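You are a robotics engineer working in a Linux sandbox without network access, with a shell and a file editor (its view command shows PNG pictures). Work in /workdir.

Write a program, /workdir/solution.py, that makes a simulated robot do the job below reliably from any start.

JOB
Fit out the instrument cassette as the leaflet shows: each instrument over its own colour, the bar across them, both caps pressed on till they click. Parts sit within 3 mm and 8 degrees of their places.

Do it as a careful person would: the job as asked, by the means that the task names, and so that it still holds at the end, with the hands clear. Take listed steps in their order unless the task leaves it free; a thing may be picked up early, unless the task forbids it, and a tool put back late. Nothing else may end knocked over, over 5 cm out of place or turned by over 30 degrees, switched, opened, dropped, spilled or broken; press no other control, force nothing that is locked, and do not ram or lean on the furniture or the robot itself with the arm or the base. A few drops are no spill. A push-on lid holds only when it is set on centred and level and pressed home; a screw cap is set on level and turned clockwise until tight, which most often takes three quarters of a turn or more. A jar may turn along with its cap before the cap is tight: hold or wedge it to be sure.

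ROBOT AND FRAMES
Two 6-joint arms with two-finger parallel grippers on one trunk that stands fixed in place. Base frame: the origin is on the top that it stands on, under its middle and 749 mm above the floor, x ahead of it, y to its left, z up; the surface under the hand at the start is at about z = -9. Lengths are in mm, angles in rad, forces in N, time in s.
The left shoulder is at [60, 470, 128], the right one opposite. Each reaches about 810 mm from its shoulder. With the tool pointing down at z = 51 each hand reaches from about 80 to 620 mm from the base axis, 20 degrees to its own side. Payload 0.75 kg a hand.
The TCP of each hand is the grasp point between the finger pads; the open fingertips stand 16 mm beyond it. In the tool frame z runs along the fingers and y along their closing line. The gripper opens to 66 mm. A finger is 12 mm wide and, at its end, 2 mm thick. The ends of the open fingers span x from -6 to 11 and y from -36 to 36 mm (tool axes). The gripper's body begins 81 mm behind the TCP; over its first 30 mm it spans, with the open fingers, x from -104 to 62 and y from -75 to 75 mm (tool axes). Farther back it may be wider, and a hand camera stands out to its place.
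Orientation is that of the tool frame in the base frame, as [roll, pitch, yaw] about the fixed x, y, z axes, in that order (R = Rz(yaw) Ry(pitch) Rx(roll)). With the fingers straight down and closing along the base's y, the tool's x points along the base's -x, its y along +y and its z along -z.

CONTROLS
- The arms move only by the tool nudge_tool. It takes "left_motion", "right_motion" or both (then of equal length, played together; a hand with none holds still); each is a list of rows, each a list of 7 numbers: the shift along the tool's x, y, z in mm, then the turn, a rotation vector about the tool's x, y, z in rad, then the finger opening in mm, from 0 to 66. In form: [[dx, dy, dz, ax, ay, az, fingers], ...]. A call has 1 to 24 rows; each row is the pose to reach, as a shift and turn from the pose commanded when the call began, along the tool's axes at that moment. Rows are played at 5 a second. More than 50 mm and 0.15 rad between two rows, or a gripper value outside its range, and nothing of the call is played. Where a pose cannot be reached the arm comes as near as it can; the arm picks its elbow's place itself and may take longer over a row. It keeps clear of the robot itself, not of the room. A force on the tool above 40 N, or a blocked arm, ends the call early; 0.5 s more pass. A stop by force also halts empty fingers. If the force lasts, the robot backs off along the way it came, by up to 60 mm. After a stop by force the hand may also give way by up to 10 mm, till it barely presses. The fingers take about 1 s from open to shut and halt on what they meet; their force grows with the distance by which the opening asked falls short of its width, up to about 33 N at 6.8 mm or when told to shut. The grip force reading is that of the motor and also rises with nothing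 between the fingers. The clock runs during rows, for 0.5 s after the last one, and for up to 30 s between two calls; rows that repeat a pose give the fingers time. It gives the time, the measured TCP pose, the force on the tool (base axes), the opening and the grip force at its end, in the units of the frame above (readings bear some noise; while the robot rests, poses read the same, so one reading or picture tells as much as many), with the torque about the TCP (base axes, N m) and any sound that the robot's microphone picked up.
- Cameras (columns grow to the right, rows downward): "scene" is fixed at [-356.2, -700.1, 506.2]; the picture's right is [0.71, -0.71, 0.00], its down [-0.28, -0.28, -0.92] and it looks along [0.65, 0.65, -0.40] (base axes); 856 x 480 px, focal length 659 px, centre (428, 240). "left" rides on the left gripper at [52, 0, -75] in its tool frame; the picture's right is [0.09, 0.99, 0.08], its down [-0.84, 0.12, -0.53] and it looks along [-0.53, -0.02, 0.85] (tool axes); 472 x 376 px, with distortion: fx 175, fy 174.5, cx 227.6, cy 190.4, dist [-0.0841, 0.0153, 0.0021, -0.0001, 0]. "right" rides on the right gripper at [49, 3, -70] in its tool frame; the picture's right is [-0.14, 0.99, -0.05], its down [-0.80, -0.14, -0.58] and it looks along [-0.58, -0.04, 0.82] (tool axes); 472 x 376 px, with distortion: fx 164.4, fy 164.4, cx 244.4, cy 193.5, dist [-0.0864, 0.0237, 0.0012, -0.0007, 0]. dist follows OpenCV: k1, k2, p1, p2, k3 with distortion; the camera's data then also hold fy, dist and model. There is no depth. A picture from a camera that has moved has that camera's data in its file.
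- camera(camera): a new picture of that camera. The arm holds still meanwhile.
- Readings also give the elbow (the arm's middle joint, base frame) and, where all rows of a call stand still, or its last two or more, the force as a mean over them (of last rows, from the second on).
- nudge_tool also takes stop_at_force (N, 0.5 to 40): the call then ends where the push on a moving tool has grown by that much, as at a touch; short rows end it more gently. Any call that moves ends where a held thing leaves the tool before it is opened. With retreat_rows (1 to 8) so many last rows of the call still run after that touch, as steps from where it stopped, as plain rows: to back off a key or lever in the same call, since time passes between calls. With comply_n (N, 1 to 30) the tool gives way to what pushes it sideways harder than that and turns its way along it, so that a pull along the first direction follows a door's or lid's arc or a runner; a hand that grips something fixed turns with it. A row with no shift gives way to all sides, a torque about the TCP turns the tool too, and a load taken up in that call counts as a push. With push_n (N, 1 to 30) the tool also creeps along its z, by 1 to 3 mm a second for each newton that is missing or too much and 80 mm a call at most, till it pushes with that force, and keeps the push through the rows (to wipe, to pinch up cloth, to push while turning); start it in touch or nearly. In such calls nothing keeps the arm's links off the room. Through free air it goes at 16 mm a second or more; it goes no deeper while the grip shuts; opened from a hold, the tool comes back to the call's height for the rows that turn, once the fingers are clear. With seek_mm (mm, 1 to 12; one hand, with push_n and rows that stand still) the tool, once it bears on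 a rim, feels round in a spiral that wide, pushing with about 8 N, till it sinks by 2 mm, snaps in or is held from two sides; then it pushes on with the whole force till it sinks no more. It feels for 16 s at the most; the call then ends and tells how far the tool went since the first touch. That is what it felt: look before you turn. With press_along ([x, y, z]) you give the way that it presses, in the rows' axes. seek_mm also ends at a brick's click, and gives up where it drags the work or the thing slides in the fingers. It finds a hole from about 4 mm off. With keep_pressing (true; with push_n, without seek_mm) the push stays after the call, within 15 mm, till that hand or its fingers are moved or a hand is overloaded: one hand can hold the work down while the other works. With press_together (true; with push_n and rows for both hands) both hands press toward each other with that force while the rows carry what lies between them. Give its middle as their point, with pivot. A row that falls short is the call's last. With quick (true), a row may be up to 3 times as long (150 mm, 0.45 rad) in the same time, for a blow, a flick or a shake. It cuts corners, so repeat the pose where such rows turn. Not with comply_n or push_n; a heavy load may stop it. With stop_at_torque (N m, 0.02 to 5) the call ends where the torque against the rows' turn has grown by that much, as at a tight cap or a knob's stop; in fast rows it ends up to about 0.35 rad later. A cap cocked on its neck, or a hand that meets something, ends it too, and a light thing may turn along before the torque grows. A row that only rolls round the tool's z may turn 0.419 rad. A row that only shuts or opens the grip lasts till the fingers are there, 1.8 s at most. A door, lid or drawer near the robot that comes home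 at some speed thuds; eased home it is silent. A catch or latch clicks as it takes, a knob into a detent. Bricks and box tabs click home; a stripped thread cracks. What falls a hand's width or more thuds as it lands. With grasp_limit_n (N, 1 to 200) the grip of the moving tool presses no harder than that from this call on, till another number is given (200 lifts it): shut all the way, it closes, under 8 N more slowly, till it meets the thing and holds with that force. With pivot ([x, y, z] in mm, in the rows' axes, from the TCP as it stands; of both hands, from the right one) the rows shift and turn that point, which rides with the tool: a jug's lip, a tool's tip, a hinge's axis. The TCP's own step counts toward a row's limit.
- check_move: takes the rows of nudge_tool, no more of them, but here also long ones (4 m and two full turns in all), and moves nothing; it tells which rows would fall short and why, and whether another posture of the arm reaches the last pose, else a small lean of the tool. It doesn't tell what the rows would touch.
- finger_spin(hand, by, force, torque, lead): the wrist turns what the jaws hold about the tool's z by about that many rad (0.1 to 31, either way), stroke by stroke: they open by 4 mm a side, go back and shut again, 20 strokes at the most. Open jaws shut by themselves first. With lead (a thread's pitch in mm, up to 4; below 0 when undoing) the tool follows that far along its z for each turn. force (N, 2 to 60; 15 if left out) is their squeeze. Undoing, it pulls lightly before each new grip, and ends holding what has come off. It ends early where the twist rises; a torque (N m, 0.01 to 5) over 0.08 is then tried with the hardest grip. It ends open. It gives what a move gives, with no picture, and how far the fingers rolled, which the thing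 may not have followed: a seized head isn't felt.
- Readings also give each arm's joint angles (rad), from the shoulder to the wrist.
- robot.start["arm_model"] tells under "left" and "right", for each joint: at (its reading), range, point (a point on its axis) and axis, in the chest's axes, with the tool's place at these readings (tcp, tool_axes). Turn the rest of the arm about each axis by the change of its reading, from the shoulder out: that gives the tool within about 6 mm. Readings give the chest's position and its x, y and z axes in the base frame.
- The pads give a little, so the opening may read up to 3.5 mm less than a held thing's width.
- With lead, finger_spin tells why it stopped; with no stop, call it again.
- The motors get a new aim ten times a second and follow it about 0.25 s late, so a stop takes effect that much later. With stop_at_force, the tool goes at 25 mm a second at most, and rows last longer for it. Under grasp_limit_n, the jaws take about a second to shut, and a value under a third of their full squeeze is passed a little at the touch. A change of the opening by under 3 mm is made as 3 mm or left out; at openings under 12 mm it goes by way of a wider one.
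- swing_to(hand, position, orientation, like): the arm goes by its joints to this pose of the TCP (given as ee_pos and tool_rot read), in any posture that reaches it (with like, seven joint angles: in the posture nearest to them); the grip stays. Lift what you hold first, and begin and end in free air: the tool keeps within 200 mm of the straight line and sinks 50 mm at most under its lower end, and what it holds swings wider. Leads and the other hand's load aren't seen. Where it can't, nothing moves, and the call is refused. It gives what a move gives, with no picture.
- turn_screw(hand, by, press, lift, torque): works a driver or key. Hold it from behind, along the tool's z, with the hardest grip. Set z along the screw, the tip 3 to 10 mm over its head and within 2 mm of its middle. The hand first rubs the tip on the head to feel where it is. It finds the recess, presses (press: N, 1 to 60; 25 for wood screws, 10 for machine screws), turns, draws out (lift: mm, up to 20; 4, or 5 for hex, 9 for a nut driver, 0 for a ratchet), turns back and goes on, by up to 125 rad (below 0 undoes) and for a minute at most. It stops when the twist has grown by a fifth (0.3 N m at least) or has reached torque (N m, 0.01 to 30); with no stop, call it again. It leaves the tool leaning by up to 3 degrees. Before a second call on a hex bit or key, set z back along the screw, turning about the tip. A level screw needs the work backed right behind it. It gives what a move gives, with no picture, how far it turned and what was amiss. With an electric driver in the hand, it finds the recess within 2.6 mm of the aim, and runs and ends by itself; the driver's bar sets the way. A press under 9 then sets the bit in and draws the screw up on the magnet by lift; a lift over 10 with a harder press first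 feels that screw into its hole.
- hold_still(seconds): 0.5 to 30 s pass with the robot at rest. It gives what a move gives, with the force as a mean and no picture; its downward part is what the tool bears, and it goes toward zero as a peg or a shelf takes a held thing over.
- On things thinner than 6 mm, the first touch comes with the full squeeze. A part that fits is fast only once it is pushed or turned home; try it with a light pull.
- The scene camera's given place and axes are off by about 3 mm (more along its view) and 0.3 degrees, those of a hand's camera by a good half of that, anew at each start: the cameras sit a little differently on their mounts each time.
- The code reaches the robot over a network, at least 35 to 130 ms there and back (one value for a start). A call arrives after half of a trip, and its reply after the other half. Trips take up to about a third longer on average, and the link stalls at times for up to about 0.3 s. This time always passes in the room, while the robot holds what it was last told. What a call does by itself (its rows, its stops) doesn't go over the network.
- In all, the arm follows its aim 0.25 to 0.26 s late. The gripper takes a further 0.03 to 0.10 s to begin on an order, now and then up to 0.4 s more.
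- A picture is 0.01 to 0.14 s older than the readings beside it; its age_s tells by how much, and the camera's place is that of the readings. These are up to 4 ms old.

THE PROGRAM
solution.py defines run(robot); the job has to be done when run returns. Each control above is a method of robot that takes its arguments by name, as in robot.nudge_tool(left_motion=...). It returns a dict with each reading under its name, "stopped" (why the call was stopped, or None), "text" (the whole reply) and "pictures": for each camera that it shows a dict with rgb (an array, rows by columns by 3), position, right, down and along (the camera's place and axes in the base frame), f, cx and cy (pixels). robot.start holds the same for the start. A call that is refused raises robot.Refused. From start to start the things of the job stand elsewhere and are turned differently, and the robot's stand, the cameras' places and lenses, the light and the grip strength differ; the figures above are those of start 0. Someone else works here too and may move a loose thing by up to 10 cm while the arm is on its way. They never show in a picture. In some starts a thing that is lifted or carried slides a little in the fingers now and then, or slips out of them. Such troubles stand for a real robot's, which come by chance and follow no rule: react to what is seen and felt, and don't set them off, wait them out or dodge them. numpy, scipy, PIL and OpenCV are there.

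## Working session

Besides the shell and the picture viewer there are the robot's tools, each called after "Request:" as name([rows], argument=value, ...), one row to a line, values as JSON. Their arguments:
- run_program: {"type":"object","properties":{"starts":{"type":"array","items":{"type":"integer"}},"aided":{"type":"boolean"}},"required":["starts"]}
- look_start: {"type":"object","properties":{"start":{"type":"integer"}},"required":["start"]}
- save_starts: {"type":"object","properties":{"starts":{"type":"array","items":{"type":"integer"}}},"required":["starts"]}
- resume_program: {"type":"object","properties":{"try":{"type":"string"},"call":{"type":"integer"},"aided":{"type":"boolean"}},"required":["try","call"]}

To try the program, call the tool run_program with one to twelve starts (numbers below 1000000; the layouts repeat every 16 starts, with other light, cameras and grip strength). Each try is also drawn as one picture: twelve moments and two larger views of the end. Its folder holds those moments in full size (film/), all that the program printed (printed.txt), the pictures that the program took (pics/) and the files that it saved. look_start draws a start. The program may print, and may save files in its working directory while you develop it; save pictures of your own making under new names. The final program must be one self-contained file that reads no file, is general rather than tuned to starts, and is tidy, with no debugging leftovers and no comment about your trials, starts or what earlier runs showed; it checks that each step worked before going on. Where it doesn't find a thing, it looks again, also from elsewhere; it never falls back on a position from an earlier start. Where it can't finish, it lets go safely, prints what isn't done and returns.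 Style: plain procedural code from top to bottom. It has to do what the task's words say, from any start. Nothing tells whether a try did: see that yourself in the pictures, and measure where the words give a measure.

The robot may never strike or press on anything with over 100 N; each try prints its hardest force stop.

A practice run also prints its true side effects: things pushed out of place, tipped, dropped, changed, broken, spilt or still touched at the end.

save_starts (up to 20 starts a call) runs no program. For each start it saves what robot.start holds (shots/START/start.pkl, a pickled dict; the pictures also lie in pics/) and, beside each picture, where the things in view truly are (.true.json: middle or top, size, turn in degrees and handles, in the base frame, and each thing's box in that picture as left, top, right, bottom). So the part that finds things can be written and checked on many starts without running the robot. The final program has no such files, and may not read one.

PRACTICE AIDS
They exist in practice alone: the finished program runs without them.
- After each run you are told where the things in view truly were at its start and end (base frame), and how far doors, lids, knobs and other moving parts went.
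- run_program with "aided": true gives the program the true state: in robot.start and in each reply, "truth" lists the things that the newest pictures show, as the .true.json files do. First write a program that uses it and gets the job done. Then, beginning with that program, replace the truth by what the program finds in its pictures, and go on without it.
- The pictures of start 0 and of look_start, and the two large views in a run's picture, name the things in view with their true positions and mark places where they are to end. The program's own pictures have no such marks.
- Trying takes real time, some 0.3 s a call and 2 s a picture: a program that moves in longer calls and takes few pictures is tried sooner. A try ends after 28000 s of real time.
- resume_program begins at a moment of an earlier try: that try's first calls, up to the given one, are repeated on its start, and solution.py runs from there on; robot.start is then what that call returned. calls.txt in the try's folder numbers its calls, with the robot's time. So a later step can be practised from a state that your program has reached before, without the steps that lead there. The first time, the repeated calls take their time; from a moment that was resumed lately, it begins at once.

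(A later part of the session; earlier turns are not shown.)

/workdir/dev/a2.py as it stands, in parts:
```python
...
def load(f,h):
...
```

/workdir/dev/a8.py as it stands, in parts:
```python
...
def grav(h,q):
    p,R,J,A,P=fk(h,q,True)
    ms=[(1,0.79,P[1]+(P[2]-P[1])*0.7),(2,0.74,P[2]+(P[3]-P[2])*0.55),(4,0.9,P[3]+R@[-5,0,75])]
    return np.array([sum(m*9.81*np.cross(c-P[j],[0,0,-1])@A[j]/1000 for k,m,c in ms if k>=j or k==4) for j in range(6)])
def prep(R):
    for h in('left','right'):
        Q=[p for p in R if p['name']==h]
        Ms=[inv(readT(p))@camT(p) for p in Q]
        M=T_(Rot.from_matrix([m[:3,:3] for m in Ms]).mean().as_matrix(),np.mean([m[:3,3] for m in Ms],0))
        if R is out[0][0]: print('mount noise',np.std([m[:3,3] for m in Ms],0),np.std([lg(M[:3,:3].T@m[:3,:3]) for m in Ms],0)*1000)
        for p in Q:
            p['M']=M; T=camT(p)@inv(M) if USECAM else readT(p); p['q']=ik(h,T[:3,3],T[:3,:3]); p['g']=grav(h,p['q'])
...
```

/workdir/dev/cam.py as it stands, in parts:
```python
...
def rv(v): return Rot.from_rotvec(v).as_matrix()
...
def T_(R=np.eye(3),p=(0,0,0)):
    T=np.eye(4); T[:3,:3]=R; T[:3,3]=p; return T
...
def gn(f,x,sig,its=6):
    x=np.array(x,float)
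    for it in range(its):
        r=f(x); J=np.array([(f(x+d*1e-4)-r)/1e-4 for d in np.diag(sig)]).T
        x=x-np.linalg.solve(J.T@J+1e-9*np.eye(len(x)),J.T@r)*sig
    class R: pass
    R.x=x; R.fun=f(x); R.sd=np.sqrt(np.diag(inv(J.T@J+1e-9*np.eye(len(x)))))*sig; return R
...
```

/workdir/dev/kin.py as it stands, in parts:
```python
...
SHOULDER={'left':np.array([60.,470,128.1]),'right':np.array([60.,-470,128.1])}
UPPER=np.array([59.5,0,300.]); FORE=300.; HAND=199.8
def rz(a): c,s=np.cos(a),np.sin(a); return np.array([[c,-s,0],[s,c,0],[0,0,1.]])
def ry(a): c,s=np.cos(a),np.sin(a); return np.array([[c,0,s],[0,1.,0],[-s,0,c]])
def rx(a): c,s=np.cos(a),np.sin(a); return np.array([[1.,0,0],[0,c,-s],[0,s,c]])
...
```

View /workdir/v/a.png

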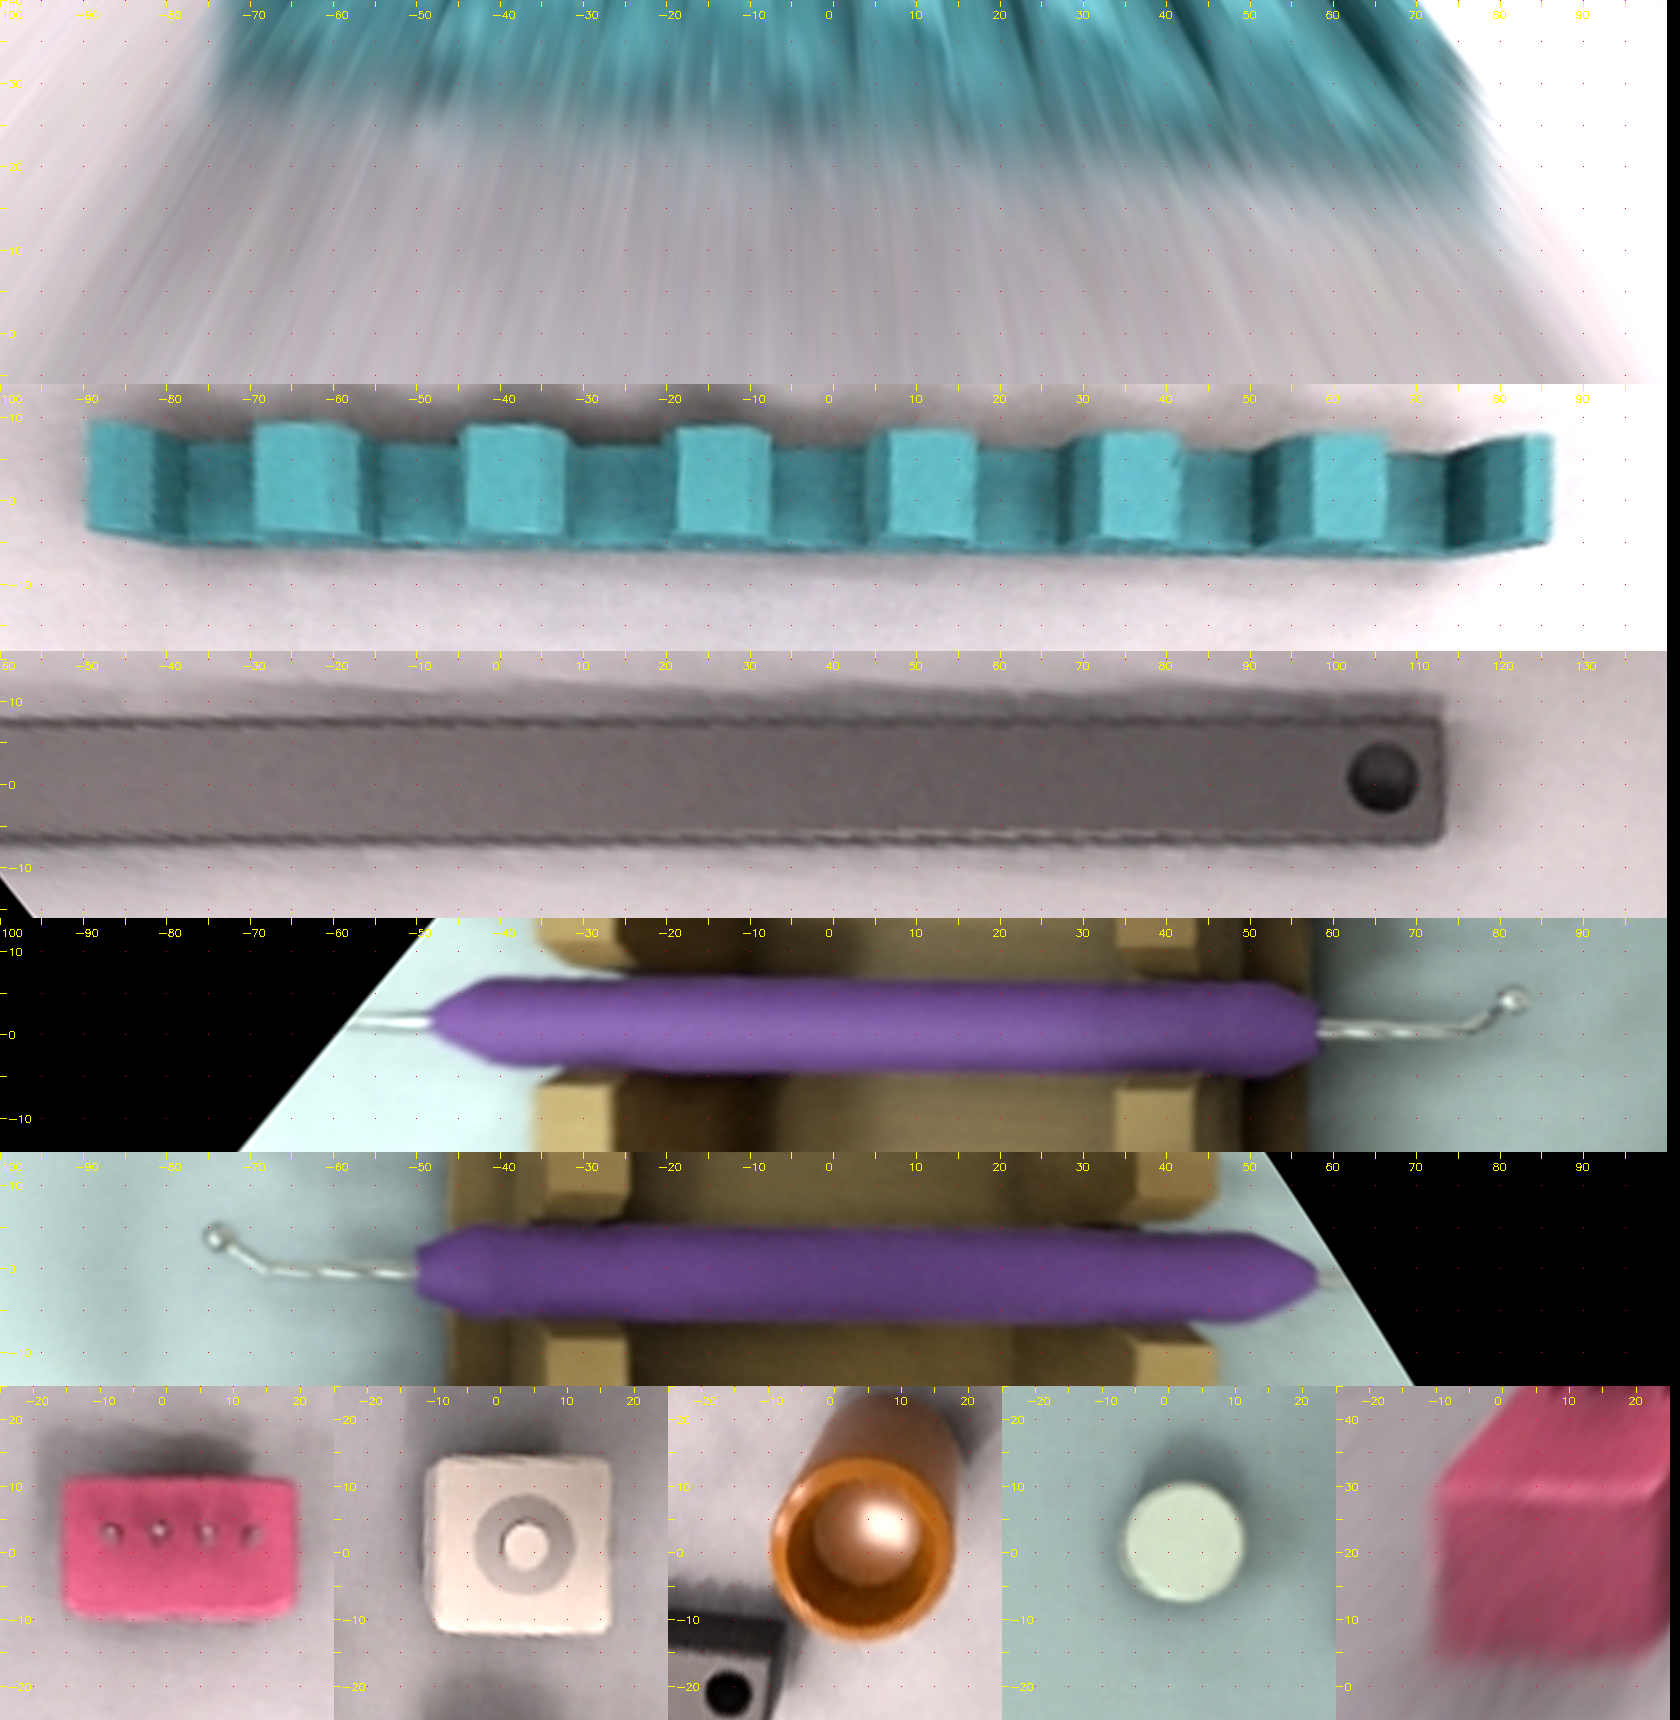

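```bash
cd /workdir/dev; cat > a12.py <<'EOF'
from a8 import *
out=pickle.load(open('cal3.pkl','rb'))
TR={0:(374,22,-8.7,-91),1:(310,95,-10,-84),2:(308,115,-7.1,-84)}
def mdl(p,a):
    q=p['q']+a[:6]+a[12:18]*p['g']+a[30:36]*p['q']; h=p['name']
    R0=rv([a[21],a[22],0])@rz(q[0]); R1=R0@rx(a[26])@ry(q[1]); pe=SHOULDER[h]+a[18:21]+R1@(UPPER*(1+a[23]/306)); R2=R1@rx(a[27])@ry(q[2]); pw=pe+R2[:,2]*(FORE+a[24])
    R=R2@rz(q[3])@rx(a[28])@ry(q[4])@rx(a[29])@rz(q[5]); return T_(R,pw+R[:,2]*(HAND+a[25]))@p['M']@T_(rv(a[6:9]),a[9:12])
for s,(R,C,G) in out.items(): prep(R)
for name,idx,sg in (('base',[],0),('compl',range(12,18),.02),('shift',range(18,21),3),('tilt',(21,22),.01),('links',(23,24),3),('twist',range(26,30),.01),('gain',range(30,36),.02)):
  for s,(R,C,G) in out.items():
    sig=np.r_[[.05]*6,[.003]*3,1.5,1.5,3,[0]*24]; sig[list(idx)]=sg; I=np.nonzero(sig)[0]; n=len(I); sig=sig[I]
    c0=np.r_[TR[s][:3],np.radians(TR[s][3]),1.0]
    def f(x):
        o=[]; al=np.zeros(36); ar=np.zeros(36); al[I]=x[5:5+n]; ar[I]=x[5+n:]
        for p in R:
            A=mdl(p,al if p['name']=='left' else ar); T=p['T'].copy(); T[:3,3]*=x[4]; B=T_(rz(x[3]),x[:3])@T; D=A[:3,:3]@B[:3,:3].T
            o.append(np.r_[(A[:3,3]-B[:3,3])/.35,D[2,1]/.0013,D[0,2]/.0013,D[1,0]/.0013])
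        return np.r_[np.ravel(o),x[5:]/np.r_[sig,sig]]
    r=gn(f,np.r_[c0,np.zeros(2*n)],np.r_[1,1,1,.01,.01,sig,sig],3)
    if name=='base':
        E=np.abs(r.fun[:6*len(R)].reshape(-1,6)).max(1); R[:]=[p for p,e in zip(R,E) if e<7]; r=gn(f,r.x,np.r_[1,1,1,.01,.01,sig,sig],2)
    print(name,s,len(R),'chi %.0f'%(r.fun@r.fun),(r.x[:4]-c0[:4])*[1,1,1,57],'%.4f'%r.x[4],r.x[5:].reshape(2,-1)[:,12:].ravel()*(1000 if sg<1 else 1))
EOF
python3 a12.py | grep -v noise
```

```text
base 0 75 chi 409 [ 2.7  -0.51  2.09 -0.76] 0.9958 []
base 1 60 chi 449 [ 3.16 -2.36  2.46 -0.85] 1.0332 []
base 2 70 chi 320 [-2.04 -0.94  4.07 -0.23] 0.9600 []
compl 0 75 chi 380 [ 3.31 -0.32  1.92 -0.74] 0.9945 [  0.    -0.3    2.14  -4.11  -4.78 -15.17   0.    -0.68   2.06  -2.15  -0.8   11.02]
compl 1 60 chi 409 [ 3.05 -2.82  2.34 -0.91] 1.0328 [  0.    -0.69   3.07  -1.89  -0.88  -3.6    0.    -0.1   -0.35   7.39 -10.79   8.9 ]
compl 2 70 chi 307 [-1.97 -0.71  4.01 -0.2 ] 0.9592 [ 0.   -0.1   2.32 -1.07 -6.63 -8.72  0.   -0.41  1.71 -3.22 -0.06 -1.57]
shift 0 75 chi 257 [ 3.18 -1.04  3.48 -0.74] 0.9954 [-0.09 -2.28  0.04  0.09  2.28 -0.04]
shift 1 60 chi 229 [ 3.82 -1.41  3.58 -0.59] 1.0322 [-0.09 -3.27 -1.6   0.09  3.27  1.6 ]
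shift 2 70 chi 319 [-2.05 -0.94  4.29 -0.21] 0.9598 [-0.08 -0.25  0.28  0.08  0.25 -0.28]
tilt 0 75 chi 262 [ 0.23  0.5   2.93 -0.55] 0.9956 [ 9.48 -5.59 -6.42  2.2 ]
tilt 1 60 chi 228 [ 0.18 -2.24  2.86 -0.83] 1.0313 [  4.04  -7.08 -12.42  -7.78]
tilt 2 70 chi 275 [-2.57 -0.54  4.07 -0.09] 0.9599 [ 1.34 -4.45  6.18  0.65]
links 0 75 chi 257 [ 4.66 -0.86  3.12 -0.74] 1.0005 [1.74 1.27 1.66 1.47]
links 1 60 chi 239 [ 5.55 -0.95  3.7  -0.62] 1.0396 [1.97 2.13 3.16 1.83]
links 2 70 chi 315 [-2.07 -0.27  4.   -0.19] 0.9592 [-0.45 -0.27 -0.13  0.84]
twist 0 75 chi 262 [ 0.22 -0.47  3.09 -0.67] 0.9938 [11.83 -2.21  0.09  0.09 -3.84  3.86  2.67  0.28]
twist 1 60 chi 285 [ 0.12 -2.23  3.08 -0.92] 1.0313 [ 10.26  -0.91   0.53   1.61 -10.26   6.06   4.62   4.7 ]
twist 2 70 chi 294 [-1.94 -0.78  4.   -0.18] 0.9600 [ 2.77  1.5   3.02 -0.34  3.03 -0.37 -0.09 -0.51]
gain 0 75 chi 319 [ 3.68  0.16  1.45 -0.7 ] 0.9991 [ 1.9   4.93  5.66  1.75  4.21 -0.6  -4.03  3.57  8.2   1.52  5.44  0.09]
gain 1 60 chi 310 [ 4.3  -3.62  1.38 -0.88] 1.0405 [-4.03  4.53 11.    1.62  5.78 -0.36  2.53 11.38 10.64 -4.53  7.45  0.09]
gain 2 70 chi 299 [-2.02 -0.39  3.76 -0.19] 0.9612 [ 3.58  1.77  1.01 -0.09  2.2  -0.24  1.34  1.04  3.19  2.2   1.54 -0.07]
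```

```bash
cd /workdir/dev; cat > a13.py <<'EOF'
from a8 import *
from a2 import load
D=[load('../runs/006_start0/log.pkl',h) for h in('left','right')]
for j in range(6):
    X=np.vstack([np.c_[d[1:,1,j]-d[:-1,1,j],d[1:,0,j]-d[1:,1,j],[grav('left',q)[j] for q in d[1:,1]],[grav('left',q)[1] for q in d[1:,1]]] for d in D]); X[:,:2]*=1000
    for nm,m in(('+small',(X[:,0]>1.5)&(X[:,0]<20)),('+big',X[:,0]>20),('-small',(X[:,0]<-1.5)&(X[:,0]>-20)),('-big',X[:,0]<-20)):
        o=''
        for lo,hi in((0,5),(5,7),(7,8.3),(8.3,12)):
            k=m&(X[:,3]>lo)&(X[:,3]<hi)
            o+=' | g%.1f %5.1f+-%.1f n%d'%(X[k,2].mean(),X[k,1].mean(),X[k,1].std(),k.sum()) if k.any() else ' | -'
        print(j,nm,o)
EOF
python3 a13.py
```

```text
0 +small  | g0.0   2.4+-4.4 n24 | g0.0   5.5+-1.2 n5 | g0.0   5.4+-0.2 n2 | g0.0   2.6+-0.9 n10
0 +big  | g0.0  13.4+-6.4 n7 | g0.0   6.7+-2.3 n7 | g0.0   6.3+-2.6 n5 | g0.0   2.5+-2.9 n2
0 -small  | g0.0   0.5+-1.0 n11 | g0.0   1.0+-2.7 n3 | - | g0.0  -1.5+-1.2 n8
0 -big  | g0.0   3.5+-9.7 n4 | g0.0  -0.3+-2.8 n3 | g0.0   0.7+-1.7 n3 | g0.0  -2.9+-1.7 n3
1 +small  | g3.1   1.6+-3.8 n22 | g6.1   2.8+-18.2 n6 | g7.9  -3.7+-0.7 n6 | g9.1  -8.3+-10.1 n18
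1 +big  | g3.7  -9.9+-15.5 n8 | g5.9   6.9+-17.2 n8 | g7.6  -1.1+-15.1 n8 | g9.1   9.0+-6.9 n4
1 -small  | g3.1 -21.8+-3.5 n12 | g5.4 -12.4+-0.0 n1 | g7.8 -26.7+-37.4 n13 | g9.1 -46.8+-1.8 n10
1 -big  | g3.3 -36.3+-20.2 n15 | g5.9 -28.0+-20.1 n18 | g7.6 -48.5+-18.3 n4 | g9.1 -36.5+-0.0 n1
2 +small  | g3.4  -0.9+-3.7 n14 | - | g3.4  -0.6+-3.9 n9 | g3.8 -11.6+-4.3 n22
2 +big  | g3.2   4.2+-4.8 n12 | g3.4   3.4+-6.0 n20 | g3.6   8.9+-7.2 n10 | g4.2  22.6+-0.0 n1
2 -small  | g3.5 -11.1+-2.0 n11 | - | g3.5  -5.5+-2.0 n7 | g3.8  -7.9+-3.3 n16
2 -big  | g3.5 -14.7+-5.6 n11 | g3.5 -15.3+-4.4 n13 | g3.7  -5.4+-6.4 n10 | g3.8 -14.3+-7.0 n4
3 +small  | g0.0  -3.4+-5.6 n28 | g0.0  -8.8+-7.5 n7 | g0.0  -4.3+-0.3 n4 | g0.0  -2.3+-2.0 n10
3 +big  | - | - | - | g0.5 -15.6+-3.8 n2
3 -small  | g0.0  -1.1+-4.7 n16 | g0.0  -7.1+-7.4 n4 | g0.0  -2.2+-1.1 n6 | g0.0  -2.6+-2.4 n13
3 -big  | - | - | g0.5 -12.5+-0.0 n1 | g0.5  -5.9+-1.4 n2
4 +small  | g0.0   1.3+-2.1 n13 | g0.0   8.3+-0.0 n1 | g0.0  -0.0+-0.0 n1 | g0.0  -0.3+-4.5 n21
4 +big  | g0.0  15.2+-3.3 n10 | g0.0  11.9+-2.7 n11 | g-0.0   2.5+-4.0 n13 | g-0.2   2.7+-3.5 n3
4 -small  | g0.0  -2.3+-2.3 n12 | g0.0   2.6+-0.0 n1 | g0.0 -14.7+-16.7 n11 | g0.0   2.8+-4.4 n19
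4 -big  | g0.0   3.7+-4.8 n14 | g0.0   0.7+-3.2 n20 | g0.0  -3.2+-5.5 n13 | g-0.1  -3.1+-0.0 n1
5 +small  | g-0.0   0.9+-4.9 n26 | g0.0   7.3+-5.9 n8 | g-0.0   5.5+-2.9 n6 | g-0.0   3.0+-2.3 n16
5 +big  | g-0.0  16.2+-7.3 n7 | g-0.0  11.9+-6.1 n5 | g-0.0   7.4+-2.8 n6 | g-0.0  -2.0+-4.7 n3
5 -small  | g-0.0   1.6+-2.4 n19 | g-0.0   1.7+-3.9 n9 | g0.0   3.5+-1.9 n6 | g-0.0   1.3+-3.1 n12
5 -big  | g-0.0  -2.4+-5.5 n4 | g0.0  -2.2+-3.7 n5 | g0.0  -2.3+-2.4 n2 | g-0.0   7.1+-5.0 n2
```

```bash
cd /workdir && ls . dev runs shots && cat dev/kin.py dev/base.py dev/cam.py
```

```text
.:
dev
pics
runs
shots
solution.py
start0
v

dev:
a1.py
a10.py
a11.py
a12.py
a13.py
a2.py
a3.py
a4.py
a5.py
a6.py
a7.py
a8.py
a9.py
base.py
cal.pkl
cal2.pkl
cal3.pkl
cam.py
kin.py
mont.py
mosaic.npy
p6.pkl

runs:
002_start3
003_start0
004_start0
004_start1
004_start2
004_start3
005_start0
005_start1
005_start2
006_start0

shots:
0
1
10
11
12
13
14
15
16
2
25
3
32
4
41
5
6
7
8
9
import numpy as np
from scipy.spatial.transform import Rotation as Rot
SHOULDER={'left':np.array([60.,470,128.1]),'right':np.array([60.,-470,128.1])}
UPPER=np.array([59.5,0,300.]); FORE=300.; HAND=199.8
def rz(a): c,s=np.cos(a),np.sin(a); return np.array([[c,-s,0],[s,c,0],[0,0,1.]])
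def ry(a): c,s=np.cos(a),np.sin(a); return np.array([[c,0,s],[0,1.,0],[-s,0,c]])
def rx(a): c,s=np.cos(a),np.sin(a); return np.array([[1.,0,0],[0,c,-s],[0,s,c]])
def fk(h,q,full=False):
    p0=SHOULDER[h]; R0=rz(q[0]); R1=R0@ry(q[1]); pe=p0+R1@UPPER; R2=R1@ry(q[2]); pw=pe+R2[:,2]*FORE
    R3=R2@rz(q[3]); R4=R3@ry(q[4]); R=R4@rz(q[5]); p=pw+R[:,2]*HAND
    if not full: return p,R
    A=np.array([R0[:,2],R0[:,1],R0[:,1],R2[:,2],R3[:,1],R[:,2]]); P=np.array([p0,p0,pe,pw,pw,pw])
    return p,R,np.vstack([np.cross(A,p-P).T,A.T]),A,P
def ik(h,p,R):
    w=p-R[:,2]*HAND-SHOULDER[h]; a0=np.arctan2(w[1],w[0]); r=np.hypot(w[0],w[1]); d=np.linalg.norm(w)
    L=np.linalg.norm(UPPER); b=np.arctan2(UPPER[0],UPPER[2])
    c=(d*d-L*L-FORE**2)/(2*L*FORE)
    if abs(c)>1: return None
    e=np.arccos(c); a1=np.arctan2(r,w[2])-np.arctan2(FORE*np.sin(e),L+FORE*c)-b; a2=e+b
    W=(rz(a0)@ry(a1+a2)).T@R
    return np.array([a0,a1,a2,np.arctan2(W[1,2],W[0,2]),np.arccos(np.clip(W[2,2],-1,1)),np.arctan2(W[2,1],-W[2,0])])
def reach(h,p,R): return np.linalg.norm(np.array(p)-R[:,2]*HAND-SHOULDER[h])
import cv2, pickle, time
S={}
LOG=[]
def Rm(rpy): return Rot.from_euler('xyz',rpy).as_matrix()
def rv(v): return Rot.from_rotvec(v).as_matrix()
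FLIP=np.diag([-1.,1,-1])
def down(yaw=0.,pitch=0.): return rz(yaw)@ry(pitch)@FLIP
def wrap(a): return (a+np.pi)%(2*np.pi)-np.pi
def init(robot):
    S['robot']=robot; S['r']=robot.start
    for h in('left','right'):
        S[h]=dict(p=np.array(robot.start[h+'_ee_pos'],float),R=Rm(robot.start[h+'_tool_rot']),g=66.)
def meas(h): return np.array(S['r'][h+'_ee_pos'],float),Rm(S['r'][h+'_tool_rot'])
def split(h,p,R):
    ax=np.cross([0,0,-1.],R[:,2]); n=np.linalg.norm(ax); t=ax/max(n,1e-9)*np.arctan2(n,-R[2,2])
    Y=rv(-t)@R@FLIP; yaw=np.arctan2(Y[1,0],Y[0,0]); q=ik(h,p,R); ref=q[0]-q[5]
    return np.r_[p-R[:,2]*HAND,t,ref+wrap(yaw-ref)]
def go(h,p=None,R=None,g=None,step=40,hold=0,**kw):
    c=S[h]
    p=c['p'] if p is None else np.array(p,float); R=c['R'] if R is None else R; g=c['g'] if g is None else g
    a=split(h,c['p'],c['R']); b=split(h,p,R)
    n=max(1,int(np.ceil(max(np.linalg.norm(p-c['p'])/step,(np.linalg.norm((b-a)[3:6])+abs(b[6]-a[6]))/0.14))))
    P=[]
    for i in range(1,n+1):
        v=a+(b-a)*i/n; Ri=rv(v[3:6])@down(v[6]); P.append((v[:3]+Ri[:,2]*HAND,Ri))
    P+=[P[-1]]*hold
    for k in range(0,len(P),24):
        rows=[[*map(float,c['R'].T@(pi-c['p'])),*map(float,Rot.from_matrix(c['R'].T@Ri).as_rotvec()),float(g)] for pi,Ri in P[k:k+24]]
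        r=S['robot'].nudge_tool(**{h+'_motion':rows},**kw)
        S['r']=r; c.update(p=P[k:k+24][-1][0],R=P[k:k+24][-1][1],g=g)
        LOG.append(('move',h,c['p'],c['R'],{k:v for k,v in r.items() if k!='pictures'}))
        if r['stopped'] or 'out of reach' in r['text']:
            print(r['stopped'],[v for k,v in r.items() if 'out of reach' in k]); c['p'],c['R']=meas(h); break
    return r
def pic(cam):
    r=S['robot'].camera(camera=cam)
    LOG.append(('pic',cam,r,dict(S['r'],pictures=None)))
    return r
def save(): pickle.dump(LOG,open('log.pkl','wb'))
def sync(h,p=None,R=None):
    mp,mR=meas(h); p=mp if p is None else np.array(p,float); R=mR if R is None else R
    r=S['robot'].swing_to(hand=h,position=[float(x) for x in p],orientation=[float(x) for x in Rot.from_matrix(R).as_euler('xyz')],like=S['r'][h+'_joint angles'])
    S['r']=r; S[h].update(p=p,R=R); LOG.append(('move',h,p,R,{k:v for k,v in r.items() if k!='pictures'}))
def mark(s): LOG.append(('mark',s))
import sys,pickle,cv2,glob; sys.path.insert(0,'/workdir/dev')
from kin import *
from mont import mont
from scipy.optimize import least_squares
from scipy import ndimage as ndi
np.set_printoptions(precision=2,suppress=True,linewidth=170)
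def rv(v): return Rot.from_rotvec(v).as_matrix()
def lg(R): return Rot.from_matrix(R).as_rotvec()
def T_(R=np.eye(3),p=(0,0,0)):
    T=np.eye(4); T[:3,:3]=R; T[:3,3]=p; return T
def ap(T,P): return np.asarray(P)@T[:3,:3].T+T[:3,3]
inv=np.linalg.inv
def camT(p):
    R=np.column_stack([p['right'],p['down'],p['along']]); u,s,vt=np.linalg.svd(R); return T_(u@vt,p['position'])
def proj(p,Pc):
    z=np.maximum(Pc[...,2],1e-3); x=Pc[...,0]/z; y=Pc[...,1]/z; r2=x*x+y*y
    k1,k2,p1,p2,k3=p.get('dist',[0]*5); bad=(r2>9)|(Pc[...,2]<5); r2=np.minimum(r2,9)
    g=1+r2*(k1+r2*(k2+r2*k3))
    u=p['f']*(x*g+2*p1*x*y+p2*(r2+2*x*x))+p['cx']; v=p.get('fy',p['f'])*(y*g+p1*(r2+2*y*y)+2*p2*x*y)+p['cy']
    return np.stack([np.where(bad,-1e4,u),np.where(bad,-1e4,v)],-1)-PIX
PIX=0.5
def rays(p,uv):
    K=np.array([[p['f'],0,p['cx']-PIX],[0,p.get('fy',p['f']),p['cy']-PIX],[0,0,1]])
    n=cv2.undistortPointsIter(np.asarray(uv,float).reshape(-1,1,2),K,np.array(p.get('dist',[0.]*5),float),None,None,(3,50,1e-9)).reshape(-1,2)
    return np.c_[n,np.ones(len(n))]
def back(p,T,uv,z=0):
    d=rays(p,uv)@T[:3,:3].T; return T[:3,3]+d*((z-T[2,3])/d[:,2:3])
def rect(p,T,x0,x1,y0,y1,z=0,res=0.5,img=None):
    X,Y=np.meshgrid(np.arange(x0,x1,res),np.arange(y1,y0,-res))
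    uv=proj(p,ap(inv(T),np.stack([X,Y,0*X+z],-1))).astype(np.float32)
    return cv2.remap(p['rgb'] if img is None else img,uv[...,0],uv[...,1],cv2.INTER_CUBIC)
def pics(run):
    L=pickle.load(open(f'/workdir/runs/{run}/log.pkl','rb')); out=[]
    for e in L:
        if e[0]=='pic':
            p=dict(e[2]['pictures'][e[1]]); p['name']=e[1]; p['read']=e[3]; p['truth']=e[2].get('truth'); out.append(p)
    return out
def show(ims,cols=2,f='a',sc=1.0): mont([np.ascontiguousarray(i[...,::-1]) for i in ims],f'/workdir/v/{f}.png',cols,sc)
def gn(f,x,sig,its=6):
    x=np.array(x,float)
    for it in range(its):
        r=f(x); J=np.array([(f(x+d*1e-4)-r)/1e-4 for d in np.diag(sig)]).T
        x=x-np.linalg.solve(J.T@J+1e-9*np.eye(len(x)),J.T@r)*sig
    class R: pass
    R.x=x; R.fun=f(x); R.sd=np.sqrt(np.diag(inv(J.T@J+1e-9*np.eye(len(x)))))*sig; return R
def ruler(im,x0,y1,res,step=5):
    im=np.ascontiguousarray(im); H,W=im.shape[:2]
    for x in range(int(np.ceil(x0/step))*step,int(x0+W*res),step):
        c=int((x-x0)/res); cv2.line(im,(c,0),(c,6),(255,255,0)); x%(2*step) or cv2.putText(im,str(x),(c-8,18),0,0.35,(255,255,0))
        for y in range(int(y1//step)*step,int(y1-H*res),-step): im[min(H-1,int((y1-y)/res)),c]=(255,0,0)
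    for y in range(int(y1//step)*step,int(y1-H*res),-step):
        r=int((y1-y)/res); cv2.line(im,(0,r),(6,r),(255,255,0)); y%(2*step) or cv2.putText(im,str(y),(8,r+4),0,0.35,(255,255,0))
    return im
```

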